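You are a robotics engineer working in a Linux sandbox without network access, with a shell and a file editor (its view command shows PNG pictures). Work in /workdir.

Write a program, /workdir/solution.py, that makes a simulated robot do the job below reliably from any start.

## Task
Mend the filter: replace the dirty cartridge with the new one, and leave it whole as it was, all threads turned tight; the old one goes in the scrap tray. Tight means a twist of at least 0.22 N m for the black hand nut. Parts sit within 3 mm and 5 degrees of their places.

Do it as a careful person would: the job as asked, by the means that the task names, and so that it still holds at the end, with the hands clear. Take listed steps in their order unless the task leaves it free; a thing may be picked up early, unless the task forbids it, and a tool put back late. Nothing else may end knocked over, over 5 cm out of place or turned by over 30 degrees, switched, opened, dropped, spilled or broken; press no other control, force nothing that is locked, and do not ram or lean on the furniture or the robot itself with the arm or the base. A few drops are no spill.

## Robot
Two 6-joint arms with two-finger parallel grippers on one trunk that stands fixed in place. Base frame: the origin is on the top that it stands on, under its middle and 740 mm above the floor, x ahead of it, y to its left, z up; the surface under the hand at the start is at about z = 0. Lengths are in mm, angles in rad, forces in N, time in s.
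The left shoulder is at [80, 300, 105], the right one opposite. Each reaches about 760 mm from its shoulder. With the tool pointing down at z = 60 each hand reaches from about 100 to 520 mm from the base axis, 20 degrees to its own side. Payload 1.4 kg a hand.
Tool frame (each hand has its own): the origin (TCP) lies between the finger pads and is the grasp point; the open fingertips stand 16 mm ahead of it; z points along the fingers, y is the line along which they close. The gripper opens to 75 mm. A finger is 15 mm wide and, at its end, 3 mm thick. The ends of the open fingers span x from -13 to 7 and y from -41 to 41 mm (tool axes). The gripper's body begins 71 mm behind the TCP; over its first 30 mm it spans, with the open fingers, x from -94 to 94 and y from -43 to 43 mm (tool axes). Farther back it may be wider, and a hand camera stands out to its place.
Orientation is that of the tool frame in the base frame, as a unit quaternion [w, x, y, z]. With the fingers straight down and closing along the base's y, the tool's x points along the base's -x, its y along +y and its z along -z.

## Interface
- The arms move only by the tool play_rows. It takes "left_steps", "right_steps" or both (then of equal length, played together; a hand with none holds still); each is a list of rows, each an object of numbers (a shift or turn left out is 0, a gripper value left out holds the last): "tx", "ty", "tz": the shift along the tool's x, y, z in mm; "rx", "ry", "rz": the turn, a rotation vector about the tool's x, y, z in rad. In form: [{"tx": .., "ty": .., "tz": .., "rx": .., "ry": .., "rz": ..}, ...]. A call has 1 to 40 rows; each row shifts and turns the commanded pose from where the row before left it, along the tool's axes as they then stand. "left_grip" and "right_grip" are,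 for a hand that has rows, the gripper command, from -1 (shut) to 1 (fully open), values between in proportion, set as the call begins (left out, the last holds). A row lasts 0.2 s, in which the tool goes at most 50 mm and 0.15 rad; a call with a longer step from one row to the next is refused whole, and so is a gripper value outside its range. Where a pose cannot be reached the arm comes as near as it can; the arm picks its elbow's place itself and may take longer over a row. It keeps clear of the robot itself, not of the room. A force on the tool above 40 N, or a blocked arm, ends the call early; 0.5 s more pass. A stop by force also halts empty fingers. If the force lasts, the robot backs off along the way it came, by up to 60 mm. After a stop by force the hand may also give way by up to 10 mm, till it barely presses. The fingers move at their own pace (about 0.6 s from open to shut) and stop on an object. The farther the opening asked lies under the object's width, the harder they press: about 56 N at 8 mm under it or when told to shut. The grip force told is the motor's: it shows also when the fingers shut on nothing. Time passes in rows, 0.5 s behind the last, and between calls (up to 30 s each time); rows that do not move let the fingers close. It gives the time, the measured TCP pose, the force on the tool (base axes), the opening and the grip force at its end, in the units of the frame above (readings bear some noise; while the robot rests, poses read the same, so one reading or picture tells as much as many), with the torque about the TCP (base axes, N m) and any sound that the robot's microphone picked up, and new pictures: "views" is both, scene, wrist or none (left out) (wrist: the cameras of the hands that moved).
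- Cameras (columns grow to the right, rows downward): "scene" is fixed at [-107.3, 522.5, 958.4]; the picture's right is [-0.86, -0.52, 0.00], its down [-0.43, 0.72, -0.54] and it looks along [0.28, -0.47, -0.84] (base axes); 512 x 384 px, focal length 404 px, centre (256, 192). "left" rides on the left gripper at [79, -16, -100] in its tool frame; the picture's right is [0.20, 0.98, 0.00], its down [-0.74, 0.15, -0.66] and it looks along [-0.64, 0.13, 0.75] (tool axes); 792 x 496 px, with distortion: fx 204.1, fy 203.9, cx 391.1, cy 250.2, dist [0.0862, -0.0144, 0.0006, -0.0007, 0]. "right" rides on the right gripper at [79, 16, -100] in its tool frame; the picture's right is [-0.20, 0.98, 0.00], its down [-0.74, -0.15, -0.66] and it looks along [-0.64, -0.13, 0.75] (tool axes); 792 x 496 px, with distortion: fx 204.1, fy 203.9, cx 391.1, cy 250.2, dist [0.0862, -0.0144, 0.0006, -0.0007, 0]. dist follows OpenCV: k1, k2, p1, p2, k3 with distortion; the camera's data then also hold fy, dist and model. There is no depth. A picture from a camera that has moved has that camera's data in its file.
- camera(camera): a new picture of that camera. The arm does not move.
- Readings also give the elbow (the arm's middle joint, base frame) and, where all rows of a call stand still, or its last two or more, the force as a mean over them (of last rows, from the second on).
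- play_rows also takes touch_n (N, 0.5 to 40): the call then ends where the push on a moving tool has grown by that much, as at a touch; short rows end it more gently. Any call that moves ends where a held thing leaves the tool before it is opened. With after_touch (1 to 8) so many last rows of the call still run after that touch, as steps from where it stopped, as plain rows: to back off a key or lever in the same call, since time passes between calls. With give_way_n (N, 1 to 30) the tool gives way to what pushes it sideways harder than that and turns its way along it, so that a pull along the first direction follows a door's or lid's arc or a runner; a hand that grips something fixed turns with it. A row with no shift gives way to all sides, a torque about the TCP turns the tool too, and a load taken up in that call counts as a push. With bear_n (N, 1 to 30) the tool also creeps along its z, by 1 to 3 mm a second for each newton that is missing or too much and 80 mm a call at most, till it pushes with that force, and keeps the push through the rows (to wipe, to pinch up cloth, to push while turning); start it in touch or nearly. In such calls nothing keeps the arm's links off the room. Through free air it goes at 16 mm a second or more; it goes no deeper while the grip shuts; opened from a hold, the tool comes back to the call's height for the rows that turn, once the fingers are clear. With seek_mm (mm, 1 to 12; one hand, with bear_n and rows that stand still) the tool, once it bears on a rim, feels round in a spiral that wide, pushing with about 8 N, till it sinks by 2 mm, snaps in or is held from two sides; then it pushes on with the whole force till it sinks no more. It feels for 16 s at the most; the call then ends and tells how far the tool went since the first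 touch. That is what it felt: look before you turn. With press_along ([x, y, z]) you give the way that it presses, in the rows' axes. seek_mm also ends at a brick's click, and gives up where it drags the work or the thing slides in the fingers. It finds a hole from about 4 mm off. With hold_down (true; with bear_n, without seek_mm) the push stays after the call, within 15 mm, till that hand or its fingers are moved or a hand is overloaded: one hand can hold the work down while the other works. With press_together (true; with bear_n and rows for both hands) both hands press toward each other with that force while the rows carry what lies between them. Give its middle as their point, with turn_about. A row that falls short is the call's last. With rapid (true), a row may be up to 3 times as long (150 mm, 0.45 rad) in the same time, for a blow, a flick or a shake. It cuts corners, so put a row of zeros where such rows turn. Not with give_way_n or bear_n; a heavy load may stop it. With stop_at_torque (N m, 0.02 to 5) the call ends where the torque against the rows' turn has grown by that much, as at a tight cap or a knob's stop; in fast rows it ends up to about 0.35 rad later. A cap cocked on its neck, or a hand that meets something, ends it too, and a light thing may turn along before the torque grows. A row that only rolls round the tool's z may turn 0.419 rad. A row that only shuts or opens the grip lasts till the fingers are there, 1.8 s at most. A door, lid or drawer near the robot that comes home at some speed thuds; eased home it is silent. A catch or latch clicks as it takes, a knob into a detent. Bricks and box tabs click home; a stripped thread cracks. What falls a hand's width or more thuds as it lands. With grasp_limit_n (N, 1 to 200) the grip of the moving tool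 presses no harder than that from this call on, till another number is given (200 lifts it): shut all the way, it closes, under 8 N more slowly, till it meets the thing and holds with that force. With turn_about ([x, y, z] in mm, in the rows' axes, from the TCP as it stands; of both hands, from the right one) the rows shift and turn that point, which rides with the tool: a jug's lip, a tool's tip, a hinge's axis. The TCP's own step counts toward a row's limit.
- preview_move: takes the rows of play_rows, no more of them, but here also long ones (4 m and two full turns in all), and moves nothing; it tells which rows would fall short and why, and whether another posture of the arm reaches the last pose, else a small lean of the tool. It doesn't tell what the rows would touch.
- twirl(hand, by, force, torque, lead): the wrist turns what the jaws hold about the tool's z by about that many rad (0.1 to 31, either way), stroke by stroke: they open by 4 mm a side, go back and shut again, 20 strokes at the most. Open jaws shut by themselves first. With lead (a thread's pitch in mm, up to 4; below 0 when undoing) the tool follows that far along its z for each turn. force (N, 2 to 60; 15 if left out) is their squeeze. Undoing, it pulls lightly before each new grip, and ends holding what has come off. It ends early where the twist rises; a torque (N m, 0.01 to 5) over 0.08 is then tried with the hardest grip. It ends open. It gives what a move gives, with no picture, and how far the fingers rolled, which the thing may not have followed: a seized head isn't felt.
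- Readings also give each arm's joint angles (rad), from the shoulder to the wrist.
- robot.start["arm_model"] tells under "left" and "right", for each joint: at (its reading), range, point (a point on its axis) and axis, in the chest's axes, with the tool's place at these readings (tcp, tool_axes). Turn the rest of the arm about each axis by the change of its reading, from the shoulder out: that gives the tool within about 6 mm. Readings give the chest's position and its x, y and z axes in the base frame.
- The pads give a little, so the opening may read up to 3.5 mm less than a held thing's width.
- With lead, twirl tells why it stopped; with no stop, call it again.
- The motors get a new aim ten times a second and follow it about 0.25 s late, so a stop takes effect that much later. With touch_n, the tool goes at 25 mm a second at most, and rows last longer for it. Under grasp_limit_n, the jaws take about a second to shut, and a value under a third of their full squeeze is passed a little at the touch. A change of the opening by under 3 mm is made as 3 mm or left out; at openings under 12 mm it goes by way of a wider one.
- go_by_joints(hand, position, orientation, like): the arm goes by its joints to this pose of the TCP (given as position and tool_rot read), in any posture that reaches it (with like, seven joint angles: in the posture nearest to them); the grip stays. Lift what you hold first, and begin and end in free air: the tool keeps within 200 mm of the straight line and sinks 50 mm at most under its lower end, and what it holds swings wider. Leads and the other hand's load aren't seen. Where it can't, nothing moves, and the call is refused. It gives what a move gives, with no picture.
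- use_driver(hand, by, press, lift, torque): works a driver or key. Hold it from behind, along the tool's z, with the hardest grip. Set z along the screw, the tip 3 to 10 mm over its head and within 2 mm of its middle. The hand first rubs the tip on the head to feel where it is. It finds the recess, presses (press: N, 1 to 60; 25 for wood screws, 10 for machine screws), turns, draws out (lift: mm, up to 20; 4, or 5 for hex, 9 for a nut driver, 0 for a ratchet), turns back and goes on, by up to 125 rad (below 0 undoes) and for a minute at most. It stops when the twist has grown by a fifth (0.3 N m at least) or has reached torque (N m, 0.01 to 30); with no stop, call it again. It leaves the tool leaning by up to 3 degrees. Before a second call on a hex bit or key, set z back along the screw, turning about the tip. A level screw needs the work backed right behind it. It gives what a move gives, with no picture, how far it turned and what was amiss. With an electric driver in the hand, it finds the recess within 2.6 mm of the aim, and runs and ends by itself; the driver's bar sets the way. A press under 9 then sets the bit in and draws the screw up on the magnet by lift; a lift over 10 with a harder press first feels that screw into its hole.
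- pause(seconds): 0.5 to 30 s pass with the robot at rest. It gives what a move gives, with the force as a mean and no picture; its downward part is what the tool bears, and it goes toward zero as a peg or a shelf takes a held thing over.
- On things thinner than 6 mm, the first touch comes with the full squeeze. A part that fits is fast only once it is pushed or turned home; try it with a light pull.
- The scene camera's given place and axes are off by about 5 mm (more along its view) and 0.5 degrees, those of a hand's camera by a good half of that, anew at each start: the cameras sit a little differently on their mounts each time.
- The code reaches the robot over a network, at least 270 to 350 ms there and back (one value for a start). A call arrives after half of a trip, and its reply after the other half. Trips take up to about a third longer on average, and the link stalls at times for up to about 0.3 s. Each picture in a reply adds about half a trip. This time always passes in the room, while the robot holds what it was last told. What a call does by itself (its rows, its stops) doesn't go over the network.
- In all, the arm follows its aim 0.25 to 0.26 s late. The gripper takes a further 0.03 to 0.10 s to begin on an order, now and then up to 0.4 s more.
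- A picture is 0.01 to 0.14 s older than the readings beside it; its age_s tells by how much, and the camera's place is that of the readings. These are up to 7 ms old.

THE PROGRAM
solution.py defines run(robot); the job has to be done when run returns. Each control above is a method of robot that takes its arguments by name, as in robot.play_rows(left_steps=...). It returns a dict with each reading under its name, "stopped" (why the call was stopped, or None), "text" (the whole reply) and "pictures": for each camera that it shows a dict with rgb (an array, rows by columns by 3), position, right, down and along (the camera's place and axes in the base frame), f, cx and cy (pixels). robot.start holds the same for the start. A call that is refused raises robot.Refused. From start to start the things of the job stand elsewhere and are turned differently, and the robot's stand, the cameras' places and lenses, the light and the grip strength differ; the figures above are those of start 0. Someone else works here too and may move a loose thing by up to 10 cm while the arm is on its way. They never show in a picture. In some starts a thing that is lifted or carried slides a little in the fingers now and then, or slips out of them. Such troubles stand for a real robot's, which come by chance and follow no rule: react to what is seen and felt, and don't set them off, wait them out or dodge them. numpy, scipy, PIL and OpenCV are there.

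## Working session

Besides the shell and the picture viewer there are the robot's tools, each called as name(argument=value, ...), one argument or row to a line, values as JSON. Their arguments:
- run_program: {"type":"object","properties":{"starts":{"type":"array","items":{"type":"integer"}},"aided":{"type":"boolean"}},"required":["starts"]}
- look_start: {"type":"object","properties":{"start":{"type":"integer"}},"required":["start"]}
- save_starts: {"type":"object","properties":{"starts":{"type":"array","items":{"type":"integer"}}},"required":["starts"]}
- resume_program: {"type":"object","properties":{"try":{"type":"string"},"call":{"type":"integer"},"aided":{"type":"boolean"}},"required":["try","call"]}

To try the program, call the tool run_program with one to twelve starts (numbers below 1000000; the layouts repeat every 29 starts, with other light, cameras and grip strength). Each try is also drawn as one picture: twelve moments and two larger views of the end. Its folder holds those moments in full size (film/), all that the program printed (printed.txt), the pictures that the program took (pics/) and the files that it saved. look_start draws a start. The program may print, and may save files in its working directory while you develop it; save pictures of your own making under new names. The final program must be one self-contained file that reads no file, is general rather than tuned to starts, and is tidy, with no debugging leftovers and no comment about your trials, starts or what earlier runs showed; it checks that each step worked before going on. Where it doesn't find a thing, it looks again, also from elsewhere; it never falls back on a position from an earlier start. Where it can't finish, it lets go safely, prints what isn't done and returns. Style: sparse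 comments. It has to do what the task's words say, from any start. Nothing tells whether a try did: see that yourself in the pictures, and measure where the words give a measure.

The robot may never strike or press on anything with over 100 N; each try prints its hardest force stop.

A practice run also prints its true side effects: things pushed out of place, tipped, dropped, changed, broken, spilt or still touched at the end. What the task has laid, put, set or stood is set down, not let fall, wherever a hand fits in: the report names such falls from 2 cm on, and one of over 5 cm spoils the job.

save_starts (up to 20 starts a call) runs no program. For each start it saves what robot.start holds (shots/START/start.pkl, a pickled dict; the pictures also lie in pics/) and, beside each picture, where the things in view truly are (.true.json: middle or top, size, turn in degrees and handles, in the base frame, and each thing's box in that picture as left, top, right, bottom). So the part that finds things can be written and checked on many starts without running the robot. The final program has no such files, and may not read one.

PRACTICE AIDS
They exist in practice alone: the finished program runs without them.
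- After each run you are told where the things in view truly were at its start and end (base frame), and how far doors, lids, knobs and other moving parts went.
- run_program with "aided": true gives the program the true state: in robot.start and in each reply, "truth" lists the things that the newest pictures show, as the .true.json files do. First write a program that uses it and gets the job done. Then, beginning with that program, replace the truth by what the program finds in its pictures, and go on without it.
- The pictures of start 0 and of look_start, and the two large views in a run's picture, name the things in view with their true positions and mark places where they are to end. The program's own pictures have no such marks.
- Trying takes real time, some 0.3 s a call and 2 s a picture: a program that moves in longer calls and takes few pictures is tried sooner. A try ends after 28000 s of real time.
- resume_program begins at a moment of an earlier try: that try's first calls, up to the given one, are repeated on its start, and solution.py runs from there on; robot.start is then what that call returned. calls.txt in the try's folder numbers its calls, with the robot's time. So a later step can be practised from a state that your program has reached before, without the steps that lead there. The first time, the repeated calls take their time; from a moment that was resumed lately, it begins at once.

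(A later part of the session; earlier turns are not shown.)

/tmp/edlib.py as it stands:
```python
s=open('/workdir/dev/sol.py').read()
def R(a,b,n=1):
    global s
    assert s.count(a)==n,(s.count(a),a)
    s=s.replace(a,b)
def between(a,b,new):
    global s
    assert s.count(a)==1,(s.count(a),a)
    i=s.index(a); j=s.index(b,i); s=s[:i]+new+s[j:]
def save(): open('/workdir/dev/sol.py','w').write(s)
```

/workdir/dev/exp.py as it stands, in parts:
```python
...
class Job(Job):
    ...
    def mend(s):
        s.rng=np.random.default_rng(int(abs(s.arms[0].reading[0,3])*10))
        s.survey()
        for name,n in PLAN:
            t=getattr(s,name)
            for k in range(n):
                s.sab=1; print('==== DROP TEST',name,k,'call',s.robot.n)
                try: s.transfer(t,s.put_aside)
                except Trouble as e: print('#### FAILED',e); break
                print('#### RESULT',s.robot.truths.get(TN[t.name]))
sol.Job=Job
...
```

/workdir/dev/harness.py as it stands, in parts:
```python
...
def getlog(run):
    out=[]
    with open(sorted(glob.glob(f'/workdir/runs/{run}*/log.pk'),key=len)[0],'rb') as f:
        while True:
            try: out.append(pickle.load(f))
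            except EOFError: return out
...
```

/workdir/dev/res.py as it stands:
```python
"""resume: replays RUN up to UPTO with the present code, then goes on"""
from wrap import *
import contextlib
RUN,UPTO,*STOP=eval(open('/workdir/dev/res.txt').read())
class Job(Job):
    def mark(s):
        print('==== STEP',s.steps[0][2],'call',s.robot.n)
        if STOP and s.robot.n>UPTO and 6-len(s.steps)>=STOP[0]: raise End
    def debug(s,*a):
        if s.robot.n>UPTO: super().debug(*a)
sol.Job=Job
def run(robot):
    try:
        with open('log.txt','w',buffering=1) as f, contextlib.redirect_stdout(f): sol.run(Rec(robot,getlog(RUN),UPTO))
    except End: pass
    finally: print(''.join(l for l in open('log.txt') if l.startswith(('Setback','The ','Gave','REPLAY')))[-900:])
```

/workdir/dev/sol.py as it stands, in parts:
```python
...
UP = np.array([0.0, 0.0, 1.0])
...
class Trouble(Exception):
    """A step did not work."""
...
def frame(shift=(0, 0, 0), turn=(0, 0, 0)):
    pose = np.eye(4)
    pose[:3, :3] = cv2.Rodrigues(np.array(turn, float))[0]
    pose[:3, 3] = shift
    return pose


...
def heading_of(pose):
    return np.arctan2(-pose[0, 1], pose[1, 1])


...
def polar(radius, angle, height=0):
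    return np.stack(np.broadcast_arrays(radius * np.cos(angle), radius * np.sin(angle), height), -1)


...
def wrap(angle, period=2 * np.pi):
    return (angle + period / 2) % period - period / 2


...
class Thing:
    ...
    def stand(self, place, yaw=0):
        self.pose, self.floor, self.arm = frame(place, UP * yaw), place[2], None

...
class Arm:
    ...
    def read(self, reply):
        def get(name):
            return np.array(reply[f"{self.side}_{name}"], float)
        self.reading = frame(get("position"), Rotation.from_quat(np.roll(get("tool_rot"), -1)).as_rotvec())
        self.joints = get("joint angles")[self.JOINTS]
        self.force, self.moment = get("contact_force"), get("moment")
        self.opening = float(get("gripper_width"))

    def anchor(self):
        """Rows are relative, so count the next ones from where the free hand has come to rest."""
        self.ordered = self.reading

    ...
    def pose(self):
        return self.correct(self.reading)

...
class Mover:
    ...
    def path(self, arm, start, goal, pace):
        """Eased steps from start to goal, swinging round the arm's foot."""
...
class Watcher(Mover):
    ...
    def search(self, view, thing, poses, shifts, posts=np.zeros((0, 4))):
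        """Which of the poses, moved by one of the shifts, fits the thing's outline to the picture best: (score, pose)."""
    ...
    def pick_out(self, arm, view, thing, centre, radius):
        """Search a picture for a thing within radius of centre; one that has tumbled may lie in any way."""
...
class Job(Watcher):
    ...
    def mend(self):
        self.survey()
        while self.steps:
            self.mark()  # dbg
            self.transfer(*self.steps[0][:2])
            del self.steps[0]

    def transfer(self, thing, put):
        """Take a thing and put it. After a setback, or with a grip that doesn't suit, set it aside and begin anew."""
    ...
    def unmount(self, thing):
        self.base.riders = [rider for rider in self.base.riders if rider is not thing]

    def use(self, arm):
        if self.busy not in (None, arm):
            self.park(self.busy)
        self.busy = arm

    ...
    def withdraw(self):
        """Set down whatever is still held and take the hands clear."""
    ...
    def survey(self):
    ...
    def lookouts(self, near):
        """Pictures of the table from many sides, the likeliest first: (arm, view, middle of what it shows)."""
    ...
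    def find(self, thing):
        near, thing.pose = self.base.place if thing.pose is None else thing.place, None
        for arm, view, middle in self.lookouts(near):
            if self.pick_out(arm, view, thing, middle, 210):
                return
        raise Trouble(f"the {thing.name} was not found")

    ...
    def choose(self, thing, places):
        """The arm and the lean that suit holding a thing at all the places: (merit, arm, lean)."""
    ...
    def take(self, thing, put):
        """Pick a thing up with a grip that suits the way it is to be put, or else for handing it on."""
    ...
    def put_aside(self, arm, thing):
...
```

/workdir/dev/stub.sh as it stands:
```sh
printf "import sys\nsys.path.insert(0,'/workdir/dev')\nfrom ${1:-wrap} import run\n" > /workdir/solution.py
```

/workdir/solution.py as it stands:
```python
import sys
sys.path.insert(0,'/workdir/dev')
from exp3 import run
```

```bash
cd /workdir; python - <<'EOF'
import re
for s in (316,323):
    L=open(f'runs/028_start{s}/log.txt').read().split('==== STEP')[1].split('\n')
    k=[i for i,l in enumerate(L) if re.search(r' [lr] 17  p',l)]
    print(s,len(k))
    for l in L[k[-2]:k[-1]+12]:
        if 'see' not in l: print(re.sub(r'B \(.*?\) N','N',l)[:170])
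EOF
grep -n "Setback\|^search\|^take\|^spot\|STEP" runs/028_start323/log.txt | cut -c1-170; grep "see dirty" runs/028_start323/log.txt | tail -1
```

```text
316 19
126 r 17  p [184.6 -13.1 169.8] h0.99 F [-0.7 -0.8  1.2] M [-0.1   0.19 -0.07] w 34.2  N ([180.0, -8.0, 160.0], 168.0, 0)
127 r 2  p [184.4 -12.9 169.9] h0.99 F [-1.8 -0.2  0.4] M [0.04 0.04 0.  ] w 34.2  N ([180.0, -8.0, 160.0], 168.0, 0)
128 r 2  p [184.5 -13.  170.1] h0.99 F [-0.4 -0.5  0.3] M [0.02 0.03 0.01] w 34.2  N ([180.0, -8.0, 160.0], 168.0, 0)
129 r 2  p [184.  -12.5 170.3] h0.98 F [-2.4 -1.5 -4.6] M [ 0.26 -0.07 -0.03] w 34.2  N ([180.0, -8.0, 160.0], 168.0, 0)
130 r 2  p [184.9 -13.1 170.7] h0.99 F [-0.9 -0.5 -5.1] M [ 0.19 -0.02 -0.03] w 34.2  N ([180.0, -8.0, 160.0], 168.0, 0)
131 r 2  p [184.7 -12.9 170.8] h0.99 F [-2.2 -1.3 -9.2] M [ 0.23 -0.11 -0.02] w 34.2  N ([180.0, -8.0, 160.0], 168.0, 0)
132 r 2 {'grip': 0.25} p [184.9 -12.4 173.7] h0.98 F [ 0.5  0.7 -1.7] M [ 0.04 -0.03  0.02] w 47.3  N ([180.0, -8.0, 160.0], 168.0, 0)
133 r 16  p [178.9 -11.6 171.7] h-1.01 F [-0.3 -3.8 -2.1] M [0.   0.02 0.03] w 47.3  N ([180.0, -8.0, 160.0], 168.0, 0)
134 r 2 {'grasp_limit_n': 30, 'grip': -1.0} p [179.5 -10.8 172. ] h-1.01 F [-0.5 -3.1  0. ] M [ 0.2  -0.03  0.05] w 34.7  N ([180.0, -8.0, 160.0], 168.0, 0)
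135 r 17  p [184.2 -12.5 170.9] h0.98 F [-2.8 -3.   0.6] M [ 0.02 -0.06 -0.04] w 34.7  N ([180.0, -8.0, 160.0], -78.0, 0)
136 r 2  p [183.4 -12.4 170.9] h0.97 F [-0.9 -1.5  0.8] M [ 0.03 -0.02  0.02] w 34.7  N ([179.0, -8.0, 160.0], -79.0, 0)
137 r 2  p [183.4 -12.6 171.6] h0.97 F [2.9 2.7 0.6] M [-0.02  0.    0.02] w 34.7  N ([179.0, -9.0, 160.0], -79.0, 0)
138 r 2  p [184.  -12.2 172.6] h0.97 F [-1.7 -1.4 -0.1] M [ 0.    0.03 -0.01] w 34.7  N ([179.0, -8.0, 162.0], -79.0, 0)
139 r 2  p [184.3 -12.  174.8] h0.98 F [-2.1 -1.7 -2.8] M [0.05 0.04 0.04] w 34.7  N ([180.0, -8.0, 164.0], -79.0, 0)
140 r 4  p [185.1 -12.5 193.8] h0.98 F [-2.1 -2.4 -2.2] M [ 0.04 -0.03  0.  ] w 34.7  N ([180.0, -8.0, 183.0], -79.0, 0)
hold 0.68 0.68 [ 0.  0.  0. -0. -0. -0.]
142 t399 r 1  p [183.8 -11.6 194.4] h0.97 F [-2.  -1.6 -2.5] M [ 0.   -0.06 -0.01] w 34.7 30.1 
143 t400 r 2  p [183.7 -10.5 194.1] h0.97 F [-2.9 -2.1 -2.5] M [-0.01 -0.06  0.01] w 34.7 30.0 
144 t402 r 1  p [182.2 -12.4 186.8] h0.97 F [-0.5  0.6  0.3] M [-0.01 -0.03 -0.01] w 34.7 30.4 
spot [ 320. -300.    0.] 327 45 lean 27 turn 0.0
323 20
140 l 17  p [197.    9.2 172.1] h1.00 F [-1.8  3.1  2.4] M [ 0.09  0.12 -0.04] w 34.3  N ([202.0, 8.0, 160.0], -49.0, 0)
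141 l 2  p [197.4   9.3 172.6] h0.99 F [-1.3  4.5 -4.3] M [-0.35 -0.02 -0.04] w 34.3  N ([202.0, 8.0, 160.0], -49.0, 0)
142 l 2  p [197.4   9.2 172.8] h1.00 F [-0.4  4.9 -8.8] M [-0.42 -0.05  0.02] w 34.3  N ([202.0, 8.0, 160.0], -49.0, 0)
143 l 2 {'grip': 0.25} p [197.5   9.5 172.8] h0.99 F [-0.5  1.8 -2.4] M [-0.03 -0.01  0.03] w 47.2  N ([202.0, 8.0, 160.0], -49.0, 0)
144 l 16  p [204.6  12.2 171.8] h-1.01 F [-2.5  3.  -1.5] M [-0.04 -0.04  0.02] w 47.2  N ([202.0, 8.0, 160.0], -49.0, 0)
nut level 151.7213940914069 151.699356763137
146 l 2 {'grasp_limit_n': 30, 'grip': -1.0} p [204.2  11.6 172.2] h-1.01 F [ 1.4 -0.5  1.3] M [ 0.11  0.18 -0.03] w 34.6  N ([202.0, 8.0, 160.0], -49.0, 0)
147 l 17  p [197.9   9.2 172. ] h1.00 F [-0.2  3.8  2. ] M [ 0.06  0.01 -0.05] w 34.3  N ([202.0, 8.0, 160.0], 65.0, 0)
148 l 2  p [197.6   9.2 172.5] h0.99 F [-0.4  1.  -1. ] M [-0.02  0.01  0.01] w 34.3  N ([202.0, 8.0, 160.0], 65.0, 0)
149 l 2  p [197.4   8.5 172.8] h0.99 F [-0.7  3.5 -2.4] M [ 0.   -0.05  0.04] w 34.3  N ([202.0, 8.0, 160.0], 65.0, 0)
150 l 2  p [198.5   9.3 174. ] h0.99 F [-0.9  1.8 -2.4] M [-0.01 -0.05  0.08] w 34.3  N ([202.0, 8.0, 161.0], 65.0, 0)
151 l 2  p [198.3   8.9 175.3] h0.99 F [-0.4  2.1 -2.2] M [-0.06 -0.02  0.02] w 34.3  N ([202.0, 8.0, 162.0], 65.0, 0)
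152 t439 l 2  p [198.3   8.9 175.3] h0.99 F [-0.6  2.5 -2.1] M [0.01 0.   0.02] w 34.3 29.2 
153 t440 l 2  p [197.9   8.5 176.6] h0.99 F [-0.1  2.  -2.6] M [-0.01 -0.02 -0.01] w 34.3 29.5 
154 t442 l 4  p [198.1   9.7 197. ] h0.99 F [-0.4  2.6 -1.7] M [-0.02 -0.02 -0.01] w 34.3 29.3 
hold 0.78 0.79 [-2.6   0.   -1.11 -0.    0.    0.  ]
156 t445 l 2  p [197.5  10.4 195.3] h0.99 F [ 1.1 -2.2  1.9] M [ 0.03  0.05 -0.08] w 34.3 29.1 
157 t446 l 1  p [197.5  10.7 188.1] h0.99 F [ 1.1 -2.7  2.4] M [ 0.05  0.03 -0.02] w 34.3 29.2 
20:search new cartridge [(0.43, [150.0, -225.0], 0, 0)]
23:search new cartridge [(0.3, [310.0, -648.0], 0, 0)]
42:search new cartridge [(0.26, [445.0, 252.0], 0, 0)]
45:search new cartridge [(0.09, [119.0, 398.0], 0, 0)]
47:search new cartridge [(0.33, [220.0, -73.0], 0, 0)]
49:search new cartridge [(0.35, [260.0, -83.0], 0, 0)]
52:search new cartridge [(0.85, [154.0, -221.0], 0, 0)]
54:==== STEP take off the nut call 38
56:take nut pitch 0 True left [202.   9. 144.] tilt 22.0 turn 0.0 merit 42 spout 98
184:spot [308. 223.   0.] 321 45 lean 23 turn -0.0
200:==== STEP take off the housing call 170
201:take housing pitch 0 True left [201.   9.  30.] tilt 35.0 turn 0.0 merit 42 spout 98
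216:spot [172. 589.   0.] 301 45 lean 35 turn -0.0
233:==== STEP put the dirty cartridge in the tray call 197
234:take dirty cartridge pitch 0 True left [202.   7.  31.] tilt 30.0 turn 0.5 merit 37 spout 98
270:==== STEP fit the new cartridge call 227
272:take new cartridge pitch 0 True right [ 153. -222.   -0.] tilt 25.0 turn -0.5 merit 28 spout 98
308:==== STEP put the housing back call 255
310:take housing pitch 0 True left [174. 591.  -1.] tilt 35.0 turn -0.0 merit 42 spout 99
325:Setback with the housing: the housing left the fingers
329:search housing [(0.33, [238.0, 504.0], 0, 0), (0.71, [257.0, 535.0], -32, 1)]
331:take housing pitch 1 False left [258. 537.  -2.] tilt -10.0 turn -1.44 merit -43 spout 99
334:search housing [(0.26, [251.0, 533.0], 0, 0), (0.78, [256.0, 537.0], -32, 1)]
345:spot [201. 576.   0.] 309 40 lean 83 turn -0.75
360:take housing pitch 0 True left [202. 580.  -1.] tilt 35.0 turn 0.0 merit 42 spout 99
404:==== STEP tighten the nut call 330
405:take nut pitch 0 True left [308. 223.  -3.] tilt 22.0 turn -0.0 merit 42 spout 99
227   see dirty cartridge n 137 match 0.82 med 0.23 surprise 9 at [212.9 385.8   2.5] tilt [ 0.6 -0.2] truth [211.0, 383.0, 49.0] 4.0 0 
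```

View /workdir/runs/028_start323/film.png

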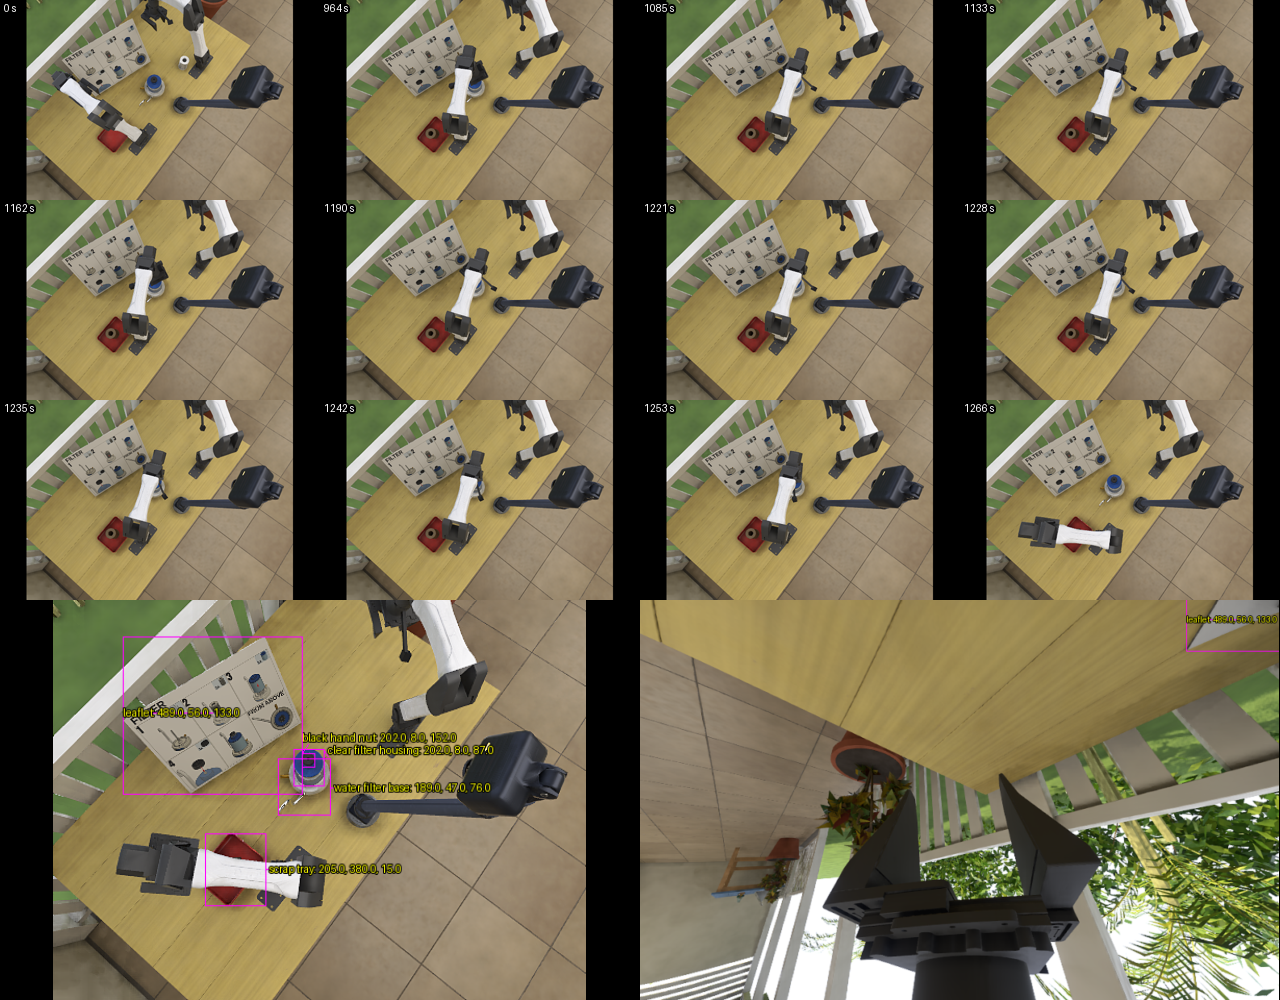

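```bash
cd /workdir; cat > dev/exp4.py <<'EOF'
"""state from a logged run of the same start (up to a step), then goes on from the resumed moment with a lost housing"""
from exp3 import *
import exp3, wrap, io
class Pre(exp3.Job):
    def debug(s,*a): pass
    def mark(s):
        if len(s.steps)==5: raise End
def run(robot):
    s=Pre(Rec(None,getlog('028_start323')))
    with contextlib.redirect_stdout(io.StringIO()):
        try: s.mend()
        except End: pass
    s.__class__=Live
    s.robot=Rec(robot)
    for a in s.arms: a.read(robot.start); a.anchor()
    s.unmount(s.housing); s.housing.stand(np.array([300.,400,0])); s.housing.tumbled=True
    try:
        with open('log.txt','w',buffering=1) as f, contextlib.redirect_stdout(f):
            s.find(s.housing); s.transfer(s.housing,s.put_aside); s.withdraw()
    except Trouble as e: print('GAVE UP',e)
    finally: print(''.join(l for l in open('log.txt') if l.startswith(('Setback','The ','Gave','search','take','spot')))[-2500:])
class Live(wrap.Job): pass
EOF
sed -i 's/^import exp3, wrap, io/import exp3, io, sys\nW=sys.modules["wrap"]/; s/class Live(wrap.Job)/class Live(W.Job)/' dev/exp4.py; sh dev/stub.sh exp4; tail -3 runs/026_start323/calls.txt
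```

```text
203 638.9 s play_rows
204 647.6 s play_rows
205 651.3 s play_rows
```

resume_program(
  try="026_start323",
  call=205,
  aided=true,
)

```text
start 323: the program ran to its end; ended at 2165 s after 325 calls; force stops 0; side effects: none; picture: runs/029_start323/film.png
truly, at the start (base frame, mm): water filter base middle [189.0, 47.0, 76.0], turned -47.0 degrees; cartridge middle [150.0, -221.0, 45.0], turned -99.0 degrees; clear filter housing middle [202.0, 8.0, 87.0], turned -47.0 degrees; black hand nut middle [202.0, 8.0, 153.0], turned -47.0 degrees; scrap top [205.0, 380.0, 4.0], turned -90.0 degrees; scrap tray middle [205.0, 380.0, 15.0], turned -90.0 degrees; leaflet middle [489.0, 56.0, 133.0], turned -107.0 degrees
truly, at the end (base frame, mm): water filter base middle [188.0, 47.0, 76.0], turned -46.0 degrees; cartridge middle [150.0, -221.0, 45.0], turned -99.0 degrees; clear filter housing middle [496.0, 636.0, 42.0], turned 20.0 degrees; black hand nut middle [311.0, 222.0, 9.0], turned -49.0 degrees; dirty cartridge middle [201.0, 8.0, 75.0], turned -46.0 degrees; scrap top [205.0, 377.0, 4.0], turned -90.0 degrees; scrap tray middle [205.0, 377.0, 15.0], turned -90.0 degrees; leaflet middle [534.0, 43.0, 133.0], turned -115.0 degrees
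housing [(0.27, [321.0, 21.0], 0, 0), (0.44, [407.0, 220.0], -15, 1)]
search housing [(0.32, [408.0, 584.0], 0, 0), (0.65, [484.0, 633.0], -68, 1)]
take housing pitch 1 True right [489. 635.  -2.] tilt 45.0 turn 0.78 merit -3168 spout 98
Setback with the housing: the right arm cannot reach [310. 188. 161.]
search housing [(0.37, [410.0, 541.0], 0, 0), (0.29, [181.0, 397.0], -178, 1)]
search housing [(0.4, [434.0, 557.0], 0, 0), (0.43, [421.0, 240.0], -18, 1)]
search housing [(0.28, [390.0, 556.0], 0, 0), (0.23, [182.0, 416.0], -169, 1)]
search housing [(0.34, [411.0, 586.0], 0, 0), (0.26, [430.0, 611.0], -64, 1)]
search housing [(0.3, [437.0, 569.0], 0, 0), (0.58, [496.0, 634.0], -75, 1)]
take housing pitch 1 True right [495. 636.  -2.] tilt 45.0 turn 0.79 merit -3168 spout 98
Setback with the housing: the right arm cannot reach [313. 187. 161.]
search housing [(0.32, [407.0, 537.0], 0, 0), (0.29, [181.0, 397.0], -178, 1)]
search housing [(0.39, [434.0, 559.0], 0, 0), (0.43, [421.0, 240.0], -18, 1)]
search housing [(0.27, [390.0, 556.0], 0, 0), (0.28, [187.0, 425.0], -157, 1)]
search housing [(0.33, [408.0, 586.0], 0, 0), (0.13, [284.0, 757.0], -68, 1)]
search housing [(0.32, [440.0, 569.0], 0, 0), (0.58, [479.0, 622.0], -33, 1)]
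search housing [(0.27, [312.0, 32.0], 0, 0), (0.44, [408.0, 220.0], -15, 1)]
search housing [(0.32, [409.0, 584.0], 0, 0), (0.61, [484.0, 633.0], -68, 1)]
take housing pitch 1 True right [487. 634.  -1.] tilt 45.0 turn 0.78 merit -3168 spout 98
Setback with the housing: the right arm cannot reach [310. 188. 161.]
search housing [(0.35, [410.0, 541.0], 0, 0), (0.33, [185.0, 402.0], -172, 1)]
search housing [(0.4, [434.0, 556.0], 0, 0), (0.52, [461.0, 606.0], -20, 1)]
search housing [(0.27, [390.0, 547.0], 0, 0), (0.24, [188.0, 428.0], -153, 1)]
search housing [(0.33, [410.0, 585.0], 0, 0), (0.27, [433.0, 612.0], -66, 1)]
search housing [(0.42, [436.0, 561.0], 0, 0), (0.58, [478.0, 622.0], -28, 1)]
search housing [(0.28, [309.0, 34.0], 0, 0), (0.44, [405.0, 218.0], -9, 1)]
search housing [(0.33, [410.0, 586.0], 0, 0), (0.62, [484.0, 634.0], -68, 1)]
search housing [(0.31, [348.0, 9.0], 0, 0), (0.45, [425.0, 216.0], -17, 1)]
take housing pitch 1 True right [426. 211.  -2.] tilt 35.0 turn 2.11 merit -3324 spout 98
Setback with the housing: the right arm cannot reach [373.  73. 118.]
search housing [(0.26, [312.0, 33.0], 0, 0), (0.44, [409.0, 221.0], -15, 1)]
search housing [(0.3, [346.0, 12.0], 0, 0), (0.45, [424.0, 217.0], -17, 1)]
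```

```bash
cd /workdir; python - <<'EOF'
import sys; sys.path.insert(0,'dev')
from harness import *
L=getlog('029'); last=None
for i,(n,k,r) in enumerate(L):
    for t in r.get('truth') or []:
        if t['name']=='leaflet' and t['centre']!=last: print(i,t['centre'],t['yaw'],t['size'],t['tilt']); last=t['centre']
EOF
grep -v " see " runs/029_start323/log.txt | sed -n 12,34p | cut -c1-190
python - <<'EOF'
import glob,re,collections
S=collections.defaultdict(list)
for f in glob.glob('/workdir/runs/0[12]*/printed.txt')+glob.glob('/workdir/runs/02*/log.txt'):
    if '/029' in f: continue
    L=open(f).read().split('\n')
    for i,l in enumerate(L):
        m=re.match(r'search (.*?) \[\(',l)
        if m and i+1<len(L) and ' see ' in L[i+1] and m.group(1) in L[i+1]:
            try: fs=eval(l[l.index('['):])
            except Exception: continue
            b=max(fs); t=re.search(r'truth \[([^\]]*)\]',L[i+1])
            if not t: continue
            t=eval(t.group(1)); d=((t[0]-b[1][0])**2+(t[1]-b[1][1])**2)**.5
            S[m.group(1),len(fs)>1,'true' if d<25 else 'FALSE','rej' if 'FAIL' in L[i+1] else 'acc'].append(b[0])
for k in sorted(S): print(k,sorted(S[k])[:25],len(S[k]))
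EOF
```

```text
0 [489.0, 56.0, 133.0] -107.0 [420.0, 193.0, 265.0] 0
13 [526.0, 45.0, 133.0] -113.0 [420.0, 193.0, 265.0] 0
14 [531.0, 44.0, 133.0] -114.0 [420.0, 193.0, 265.0] 0
15 [533.0, 43.0, 133.0] -114.0 [420.0, 193.0, 265.0] 0
17 [534.0, 43.0, 133.0] -115.0 [420.0, 193.0, 265.0] 0
search housing [(0.26, [326.0, 7.0], 0, 0), (0.5, [373.0, 221.0], -18, 1)]
take housing pitch 1 True left [374. 221.  -2.] tilt -10.0 turn -0.08 merit -840 spout 98
13 t741 l 20 {'grip': 1.0} p [430.1 202.6  62.5] h-0.07 F [-5.6  1.4  0.4] M [-0.05 -0.05  0.  ] w 75.1 0.1  the left forearm leant on something, up to 11 N
14 t743 l 3 {'touch_n': 10} p [426.5 203.   48.9] h-0.07 F [0.1 1.3 2.1] M [-0.05 -0.01 -0.05] w 75.1 0.1  the left forearm leant on something, up to 7 N
15 t744 l 2  p [427.  202.   46.4] h-0.07 F [-1.2  1.5  2.7] M [ 0.    0.04 -0.03] w 75.1 0.0  the left forearm leant on something, up to 6 N
search housing [(0.03, [360.0, 215.0], -141, 1)]
17 t748 l 2  p [427.  202.8  43.4] h-0.07 F [-5.3  2.2  1.3] M [-0.07 -0.01  0.  ] w 75.1 0.1  the left forearm leant on something, up to 6 N
18 t750 l 2  p [426.5 202.3  44. ] h-0.07 F [ 0.5 -0.8  0.9] M [-0.03  0.04 -0.02] w 75.1 0.0 
19 t751 l 2  p [426.6 202.8  44.3] h-0.07 F [-0.6 -0.4  0.9] M [ 0.02 -0.02  0.01] w 75.1 0.1 
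20 t752 l 2 {'grasp_limit_n': 45, 'grip': -1.0} p [425.5 203.6  43.3] h-0.07 F [ 3.8 -0.9  0.9] M [-0.02  0.01  0.03] w 0.0 37.6 
21 t754 l 2 {'grip': -1.0} p [425.5 203.7  43.3] h-0.07 F [ 4.2 -1.2  0.7] M [ 0.03 -0.03  0.01] w 0.0 37.8 
Setback with the housing: the fingers closed to 0 mm
22 t756 l 2 {'grip': 1.0} p [426.5 203.6  44.2] h-0.07 F [-3.9  0.1 -1.6] M [-0.04  0.    0.01] w 74.8 0.1 
23 t757 l 2  p [427.  202.7  58.3] h-0.07 F [-4.6  1.6 -1.6] M [-0.01 -0.01 -0.04] w 74.8 0.1 
24 t762 l 21  p [224.7 230.  202.1] h0.01 F [0.4 0.5 1.3] M [ 0.02 -0.04  0.02] w 74.8 0.0 
search housing [(0.27, [320.0, 20.0], 0, 0), (0.43, [408.0, 214.0], -8, 1)]
26 t772 l 6  p [305.  196.4 200.2] h0.01 F [-1.9  0.6 -2.8] M [0.02 0.01 0.03] w 74.8 0.1 
search housing [(0.3, [346.0, 10.0], 0, 0), (0.44, [426.0, 213.0], -12, 1)]
28 t783 l 16  p [222.2 369.5 198.6] h-0.01 F [ 0.9 -0.1  2.1] M [ 0.06 -0.03  0.02] w 74.8 0.0 
search housing [(0.34, [410.0, 536.0], 0, 0), (0.28, [181.0, 394.0], 177, 1)]
30 t794 l 25  p [139.8 142.8 201.1] h-0.00 F [ 1.5 -0.9  1.9] M [-0.02 -0.01 -0.01] w 74.8 0.0 
search housing [(0.36, [300.0, 18.0], 0, 0), (0.4, [262.0, -64.0], -146, 1)]
32 t808 l 24  p [307.3 406.5 197.4] h-0.01 F [-0.6 -0.7 -0.3] M [ 0.   -0.01 -0.02] w 74.8 0.1 
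('dirty cartridge', True, 'FALSE', 'acc') [0.46, 0.47, 0.49, 0.49, 0.5, 0.5, 0.5, 0.5, 0.51, 0.51, 0.51, 0.52, 0.52, 0.53, 0.61, 0.61] 16
('dirty cartridge', True, 'FALSE', 'rej') [0.45, 0.46, 0.46, 0.46, 0.46, 0.47, 0.48, 0.49, 0.49, 0.49, 0.49, 0.5, 0.51, 0.51, 0.51, 0.53, 0.7] 17
('dirty cartridge', True, 'true', 'acc') [0.46, 0.53, 0.63, 0.63, 0.64, 0.66, 0.7, 0.7, 0.7, 0.7, 0.71, 0.72, 0.72, 0.72, 0.72, 0.72, 0.72, 0.73, 0.75, 0.75, 0.75, 0.76, 0.76, 0.77, 0.78] 29
('filter', False, 'true', 'acc') [0.82, 0.85, 0.85, 0.88, 0.89] 5
('filter', False, 'true', 'rej') [0.47, 0.5, 0.5, 0.5, 0.5, 0.53, 0.66, 0.66, 0.67, 0.68, 0.68, 0.68, 0.69, 0.69, 0.7, 0.7, 0.7, 0.7, 0.7, 0.7, 0.71, 0.71, 0.72] 23
('housing', False, 'true', 'acc') [0.79] 1
('housing', True, 'FALSE', 'acc') [0.5, 0.55, 0.56, 0.57, 0.58, 0.58, 0.6, 0.6, 0.61, 0.61, 0.62, 0.62, 0.62, 0.63, 0.63, 0.64, 0.66, 0.69] 18
('housing', True, 'FALSE', 'rej') [0.46, 0.5, 0.55, 0.57, 0.57, 0.62, 0.63] 7
('housing', True, 'true', 'acc') [0.71, 0.71, 0.78, 0.8, 0.82, 0.85, 0.85, 0.86, 0.86, 0.87, 0.87, 0.87, 0.87, 0.87, 0.88, 0.88, 0.88, 0.88] 18
('new cartridge', False, 'true', 'acc') [0.71, 0.73, 0.79, 0.8, 0.81, 0.81, 0.82, 0.83, 0.84, 0.84, 0.85, 0.85, 0.85, 0.86, 0.86, 0.86, 0.86, 0.86, 0.86, 0.87, 0.87, 0.87, 0.87, 0.87, 0.87] 33
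('new cartridge', True, 'true', 'acc') [0.54, 0.79, 0.8, 0.8, 0.8, 0.81, 0.83, 0.85, 0.85, 0.85, 0.85, 0.86, 0.87, 0.87, 0.87, 0.88, 0.89, 0.89, 0.9] 19
('nut', False, 'true', 'acc') [0.7] 1
('nut', True, 'FALSE', 'rej') [0.45, 0.49, 0.53, 0.53, 0.54, 0.56] 6
('nut', True, 'true', 'acc') [0.63, 0.64, 0.64, 0.65, 0.66, 0.66, 0.66, 0.67, 0.67, 0.67, 0.68, 0.69, 0.7, 0.7, 0.71, 0.72, 0.72, 0.73, 0.74, 0.74, 0.74, 0.74, 0.74, 0.74, 0.74] 50
('nut', True, 'true', 'rej') [0.49, 0.52, 0.52, 0.54, 0.54, 0.54, 0.54, 0.55, 0.56, 0.56] 10
```

```bash
cd /workdir; grep -l "leant" runs/0[12]*/printed.txt runs/02*/log.txt; grep -h "^take" runs/0[12]*/printed.txt runs/02*/log.txt | sed -E 's/.*pitch ([0-9]).*merit (-?[0-9]+).*/\2 \1/' | sort -n | uniq -c | head -30 | tr '\n' ';'
cd /tmp; cat > e2.py <<'EOF'
from edlib import *
R('def pick_out(self, arm, view, thing, centre, radius):','def pick_out(self, arm, view, thing, centre, radius, least=FAIR):')
R('if score > 0.45:','if score > least:')
R('''HELD = (3, 3, 3, 0.06, 0.06)
''','''HELD = (3, 3, 3, 0.06, 0.06)
# how well an outline has to match in a search
GOOD, FAIR = 0.62, 0.45
''')
R('arm.foot + polar(200, bearing), 210)','arm.foot + polar(200, bearing), 210, GOOD)')
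R('''        for arm, view, middle in self.lookouts(near):
            if self.pick_out(arm, view, thing, middle, 210):
                return
''','''        for least in (GOOD, FAIR):
            if any(self.pick_out(arm, view, thing, middle, 210, least) for arm, view, middle in self.lookouts(near)):
                return
''')
R('''                merit, arm, tilt = self.choose(thing, [place])
            self.use(arm)
''','''                merit, arm, tilt = self.choose(thing, [place])
            if merit < -200 and not mounted:
                raise Trouble("no hand can get at it")
            self.use(arm)
''')
save()
EOF
python e2.py
```

```text
runs/018_start10/printed.txt
runs/029_start323/log.txt
      2 -3324 1;     17 -3168 1;      1 -840 1;      1 -194 1;      1 -190 1;      1 -111 1;      2 -109 1;      1 -108 1;      1 -99 1;      1 -97 1;      1 -96 1;      2 -93 1;      1 -91 1;      1 -85 1;      1 -83 1;      1 -81 1;      1 -78 1;      2 -76 1;      2 -75 1;      1 -67 1;      1 -64 1;      1 -60 1;      1 -53 1;      1 -43 1;      1 -22 1;      3 -21 1;      1 -20 1;      2 -18 1;      1 -14 1;      1 -11 1;
```

```bash
cd /workdir; grep -n "STEP" runs/028_start316/log.txt runs/028_start322/log.txt | head -9; cat > dev/exp5.py <<'EOF'
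"""turns the nut upside down on purpose, then lets the program set it right"""
from res import *
import res
class Job(res.Job):
    blind=False
    def sight(s,arm,thing,view=None):
        if s.blind and thing is s.nut and thing.pitch==2:
            thing.pitch=0; ok=super().sight(arm,thing,view); thing.pitch=2; return ok
        return super().sight(arm,thing,view)
    def check_hold(s,arm,view=None):
        return True if s.blind else super().check_hold(arm,view)
    def set_down(s,arm,thing,spot,heading):
        try: super().set_down(arm,thing,spot,heading)
        finally: print('#### TRUTH',thing.pitch,s.robot.truths.get('black hand nut'))
    def mend(s):
        s.survey(); s.transfer(s.nut,s.put_aside); print('==== STEP call',s.robot.n)
        n=s.nut
        for rnd in range(3):
            if s.robot.truths['black hand nut']['tilt']<30:
                n.pitch=2; s.blind=True
                try:
                    s.take(n,s.put_aside); s.put_aside(n.arm,n)
                except Trouble as e: print('#### invert 1:',e)
                try:
                    s.blind=False; n.tumbled=True; s.find(n); print('#### found pitch',n.pitch,heading_of(n.pose),s.robot.truths['black hand nut'])
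                    if n.pitch==1:
                        n.pose=n.pose@frame(turn=UP*np.pi); s.blind=True; n.tumbled=False
                        keep=s.sight; s.sight=lambda *a:True
                        try: s.take(n,s.put_aside); s.put_aside(n.arm,n)
                        finally: del s.sight
                except Trouble as e: print('#### invert 2:',e)
            s.blind=False; n.tumbled=True; s.find(n); print('#### START',n.pitch,s.robot.truths['black hand nut'])
            s.transfer(n,s.put_aside); print('#### RESULT',s.robot.truths['black hand nut'])
        raise End
sol.Job=Job
EOF
N=$(grep "STEP take off the housing" runs/028_start316/log.txt | awk '{print $NF}'); echo "'028_start316',$N" > dev/res.txt; cat dev/res.txt; sh dev/stub.sh exp5; cp dev/sol.py dev/sol_030.py
```

```text
runs/028_start316/log.txt:46:==== STEP take off the nut call 31
runs/028_start316/log.txt:184:==== STEP take off the housing call 157
runs/028_start316/log.txt:215:==== STEP put the dirty cartridge in the tray call 182
runs/028_start316/log.txt:250:==== STEP fit the new cartridge call 210
runs/028_start316/log.txt:290:==== STEP put the housing back call 240
runs/028_start316/log.txt:352:==== STEP tighten the nut call 283
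runs/028_start322/log.txt:46:==== STEP take off the nut call 31
runs/028_start322/log.txt:184:==== STEP take off the housing call 157
runs/028_start322/log.txt:213:==== STEP put the dirty cartridge in the tray call 180
'028_start316',157
```

resume_program(
  try="028_start316",
  call=157,
  aided=true,
)

```text
start 316: the program ran to its end; ended at 1110 s after 252 calls; force stops 4, the hardest at 43 N; side effects: none; picture: runs/030_start316/film.png
truly, at the start (base frame, mm): water filter base middle [193.0, 30.0, 76.0], turned -84.0 degrees; cartridge middle [238.0, -153.0, 45.0], turned 117.0 degrees; clear filter housing middle [179.0, -8.0, 87.0], turned -84.0 degrees; black hand nut middle [179.0, -8.0, 153.0], turned -84.0 degrees; scrap top [255.0, 430.0, 4.0], turned -90.0 degrees; scrap tray middle [255.0, 430.0, 15.0], turned -90.0 degrees; leaflet middle [512.0, 75.0, 133.0], turned -71.0 degrees
truly, at the end (base frame, mm): water filter base middle [193.0, 30.0, 76.0], turned -84.0 degrees; cartridge middle [238.0, -153.0, 45.0], turned 117.0 degrees; clear filter housing middle [180.0, -8.0, 87.0], turned -84.0 degrees; black hand nut middle [381.0, -296.0, 9.0], turned 48.0 degrees; scrap top [255.0, 430.0, 4.0], turned -90.0 degrees; scrap tray middle [255.0, 430.0, 15.0], turned -90.0 degrees; leaflet middle [512.0, 75.0, 133.0], turned -71.0 degrees
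Setback with the nut: the right arm cannot reach [ 370. -323.  136.]
Setback with the nut: it does not stay in one place
Setback with the nut: no hand can get at it
```

```bash
cd /workdir; sed -n '/==== STEP call/,$p' runs/030_start316/log.txt | grep "^####\|^take\|^spot\|^Setb\|^search\|^Gave\|^hold" | sed -E "s/'name': 'black hand nut', //; s/'size'[^]]*\], //; s/, 'box.*//" | cut -c1-170
```

```text
take nut pitch 2 True right [ 326. -302.   -4.] tilt 45.0 turn 0.0 merit 42 spout 61
spot [ 345. -300.    0.] 339 34 lean -45 turn -1.75
search nut [(0.53, [343.0, -328.0], -103, 1)]
#### TRUTH 1 {'centre': [345.0, -333.0, 9.0], 'yaw': -74.0, 'tilt': 180, 'foot_top_z': [0.0, 17.0]}
#### invert 1: it does not stand where it was put
search nut [(0.73, [337.0, -339.0], 0, 0), (0.62, [323.0, -335.0], -37, 1), (0.75, [337.0, -339.0], 0, 2)]
#### found pitch 2 6.353878833429869e-08 {'centre': [345.0, -333.0, 9.0], 'yaw': -74.0, 'tilt': 180, 'foot_top_z': [0.0, 17.0]}
search nut [(0.73, [337.0, -339.0], 0, 0), (0.62, [323.0, -335.0], -28, 1), (0.75, [338.0, -339.0], 0, 2)]
#### START 2 {'centre': [345.0, -333.0, 9.0], 'yaw': -74.0, 'tilt': 180, 'foot_top_z': [0.0, 17.0]}
take nut pitch 2 True right [ 341. -340.   -3.] tilt 45.0 turn -0.0 merit 42 spout 61
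search nut [(0.54, [327.0, -336.0], 0, 0), (0.37, [324.0, -329.0], -64, 1), (0.8, [340.0, -338.0], 0, 2)]
hold 0.59 0.76 [ 5.81 -0.    1.4  -0.   -0.21 -0.  ]
spot [ 368. -331.    0.] 335 34 lean -44 turn 1.75
hold 0.63 0.67 [ 4.   -0.06  2.91  0.   -0.2  -0.02]
#### TRUTH 1 {'centre': [367.0, -328.0, 18.0], 'yaw': 5.0, 'tilt': 90, 'foot_top_z': [-2.0, 38.0]}
take nut pitch 1 True right [ 368. -331.   -1.] tilt -45.0 turn -1.37 merit -163 spout 61
Setback with the nut: the right arm cannot reach [ 370. -323.  136.]
search nut [(0.48, [354.0, -331.0], 0, 0), (0.58, [357.0, -339.0], 113, 1), (0.47, [367.0, -331.0], 0, 2)]
search nut [(0.47, [377.0, -332.0], 0, 0), (0.67, [370.0, -334.0], -105, 1), (0.47, [378.0, -332.0], 0, 2)]
take nut pitch 1 True right [ 369. -335.   -1.] tilt -45.0 turn -1.39 merit -125 spout 61
take nut pitch 1 True right [ 361. -327.   -4.] tilt -45.0 turn -1.38 merit -57 spout 61
hold 0.45 0.64 [-3.68  0.11  0.73  0.01  0.28  0.  ]
spot [ 344. -328.    0.] 335 45 lean 43 turn -0.0
hold 0.56 0.69 [ 2.47 -0.36 -3.63 -0.01  0.21 -0.  ]
#### TRUTH 0 {'centre': [350.0, -325.0, 9.0], 'yaw': 101.0, 'tilt': 0, 'foot_top_z': [0.0, 17.0]}
#### RESULT {'centre': [350.0, -325.0, 9.0], 'yaw': 101.0, 'tilt': 0, 'foot_top_z': [0.0, 17.0]}
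take nut pitch 2 True right [ 348. -329.   -3.] tilt 45.0 turn -0.0 merit 42 spout 61
spot [ 368. -331.    0.] 339 34 lean -45 turn 1.75
search nut [(0.54, [353.0, -334.0], 94, 1)]
#### TRUTH 1 {'centre': [353.0, -329.0, 17.0], 'yaw': -176.0, 'tilt': 90, 'foot_top_z': [-8.0, 43.0]}
search nut [(0.44, [353.0, -344.0], 0, 0), (0.51, [343.0, -335.0], 54, 1), (0.46, [358.0, -332.0], 0, 2)]
search nut [(0.46, [357.0, -328.0], 0, 0), (0.59, [355.0, -335.0], 99, 1), (0.44, [371.0, -339.0], 0, 2)]
search nut [(0.46, [353.0, -343.0], 0, 0), (0.73, [347.0, -337.0], 100, 1), (0.47, [354.0, -343.0], 0, 2)]
#### found pitch 1 1.6225233261560217 {'centre': [353.0, -329.0, 17.0], 'yaw': -176.0, 'tilt': 90, 'foot_top_z': [-8.0, 43.0]}
take nut pitch 1 True right [ 349. -337.   -3.] tilt -45.0 turn -1.39 merit -1 spout 61
#### invert 2: the fingers closed to 1 mm
search nut [(0.44, [351.0, -331.0], 0, 0), (0.66, [344.0, -322.0], -90, 1), (0.46, [352.0, -331.0], 0, 2)]
search nut [(0.47, [352.0, -315.0], 0, 0), (0.6, [352.0, -323.0], 107, 1), (0.43, [367.0, -327.0], 0, 2)]
search nut [(0.44, [350.0, -331.0], 0, 0), (0.76, [344.0, -326.0], 96, 1), (0.44, [351.0, -330.0], 0, 2)]
#### START 1 {'centre': [349.0, -317.0, 17.0], 'yaw': -173.0, 'tilt': 90, 'foot_top_z': [-8.0, 43.0]}
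take nut pitch 1 True right [ 346. -325.   -3.] tilt 45.0 turn -1.36 merit 34 spout 61
search nut [(0.46, [347.0, -323.0], 0, 0), (0.6, [346.0, -314.0], -81, 1), (0.44, [349.0, -361.0], 0, 2)]
take nut pitch 1 True right [ 346. -320.   -3.] tilt -45.0 turn -1.38 merit 4 spout 61
search nut [(0.59, [343.0, -318.0], 99, 1)]
take nut pitch 1 True right [ 343. -317.   -4.] tilt 45.0 turn -1.37 merit 27 spout 61
take nut pitch 1 True right [ 345. -325.   -3.] tilt 45.0 turn -1.44 merit 33 spout 61
take nut pitch 1 True right [ 345. -325.   -2.] tilt 45.0 turn -1.43 merit 33 spout 61
Setback with the nut: it does not stay in one place
search nut [(0.42, [351.0, -330.0], 0, 0), (0.74, [341.0, -325.0], 84, 1), (0.44, [352.0, -330.0], 0, 2)]
take nut pitch 1 True right [ 342. -323.   -1.] tilt 45.0 turn -1.4 merit 34 spout 61
search nut [(0.44, [345.0, -323.0], 0, 0), (0.62, [345.0, -314.0], -84, 1), (0.42, [345.0, -363.0], 0, 2)]
take nut pitch 1 True right [ 345. -319.   -3.] tilt -45.0 turn -1.39 merit 20 spout 61
search nut [(0.52, [340.0, -311.0], -81, 1)]
hold 0.01 0.59 [-6.5   0.22 -8.29  0.01  0.35  0.  ]
spot [ 345. -300.    0.] 337 45 lean 44 turn 0.0
hold 0.25 0.68 [ 6.12 -0.21  3.2  -0.   -0.14 -0.  ]
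#### TRUTH 0 {'centre': [363.0, -297.0, 9.0], 'yaw': -45.0, 'tilt': 179, 'foot_top_z': [0.0, 18.0]}
#### RESULT {'centre': [363.0, -297.0, 9.0], 'yaw': -45.0, 'tilt': 179, 'foot_top_z': [0.0, 18.0]}
search nut [(0.72, [354.0, -305.0], 0, 0), (0.62, [339.0, -307.0], 24, 1), (0.75, [355.0, -305.0], 0, 2)]
#### START 2 {'centre': [363.0, -297.0, 9.0], 'yaw': -45.0, 'tilt': 179, 'foot_top_z': [0.0, 18.0]}
take nut pitch 2 True right [ 358. -305.   -4.] tilt 45.0 turn -0.0 merit 42 spout 61
search nut [(0.53, [341.0, -302.0], 0, 0), (0.4, [338.0, -305.0], 55, 1), (0.8, [355.0, -302.0], 0, 2)]
hold 0.58 0.75 [ 5.64 -0.   -1.33 -0.   -0.21  0.  ]
spot [ 370. -300.    0.] 335 34 lean -45 turn 1.75
hold 0.63 0.68 [ 4.9  -0.15  4.69 -0.   -0.22 -0.02]
#### TRUTH 1 {'centre': [374.0, -296.0, 18.0], 'yaw': 12.0, 'tilt': 90, 'foot_top_z': [-7.0, 44.0]}
Setback with the nut: no hand can get at it
search nut [(0.52, [383.0, -298.0], 0, 0), (0.59, [372.0, -305.0], 122, 1), (0.51, [385.0, -298.0], 0, 2)]
search nut [(0.48, [373.0, -297.0], 0, 0), (0.69, [367.0, -305.0], 94, 1), (0.49, [375.0, -297.0], 0, 2)]
search nut [(0.48, [379.0, -300.0], 0, 0), (0.62, [374.0, -300.0], -73, 1), (0.46, [380.0, -300.0], 0, 2)]
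search nut [(0.38, [375.0, -308.0], 0, 0), (0.67, [368.0, -303.0], -75, 1), (0.38, [376.0, -308.0], 0, 2)]
take nut pitch 1 True right [ 370. -303.   -2.] tilt -45.0 turn -1.36 merit -162 spout 61
hold 0.55 0.64 [-5.02  0.15 -0.2   0.01  0.28 -0.  ]
spot [ 370. -300.    0.] 332 45 lean 46 turn 0.0
hold 0.61 0.67 [-5.83  0.03 -0.92  0.01  0.29  0.  ]
#### TRUTH 0 {'centre': [381.0, -296.0, 9.0], 'yaw': 48.0, 'tilt': 0, 'foot_top_z': [0.0, 17.0]}
#### RESULT {'centre': [381.0, -296.0, 9.0], 'yaw': 48.0, 'tilt': 0, 'foot_top_z': [0.0, 17.0]}
```

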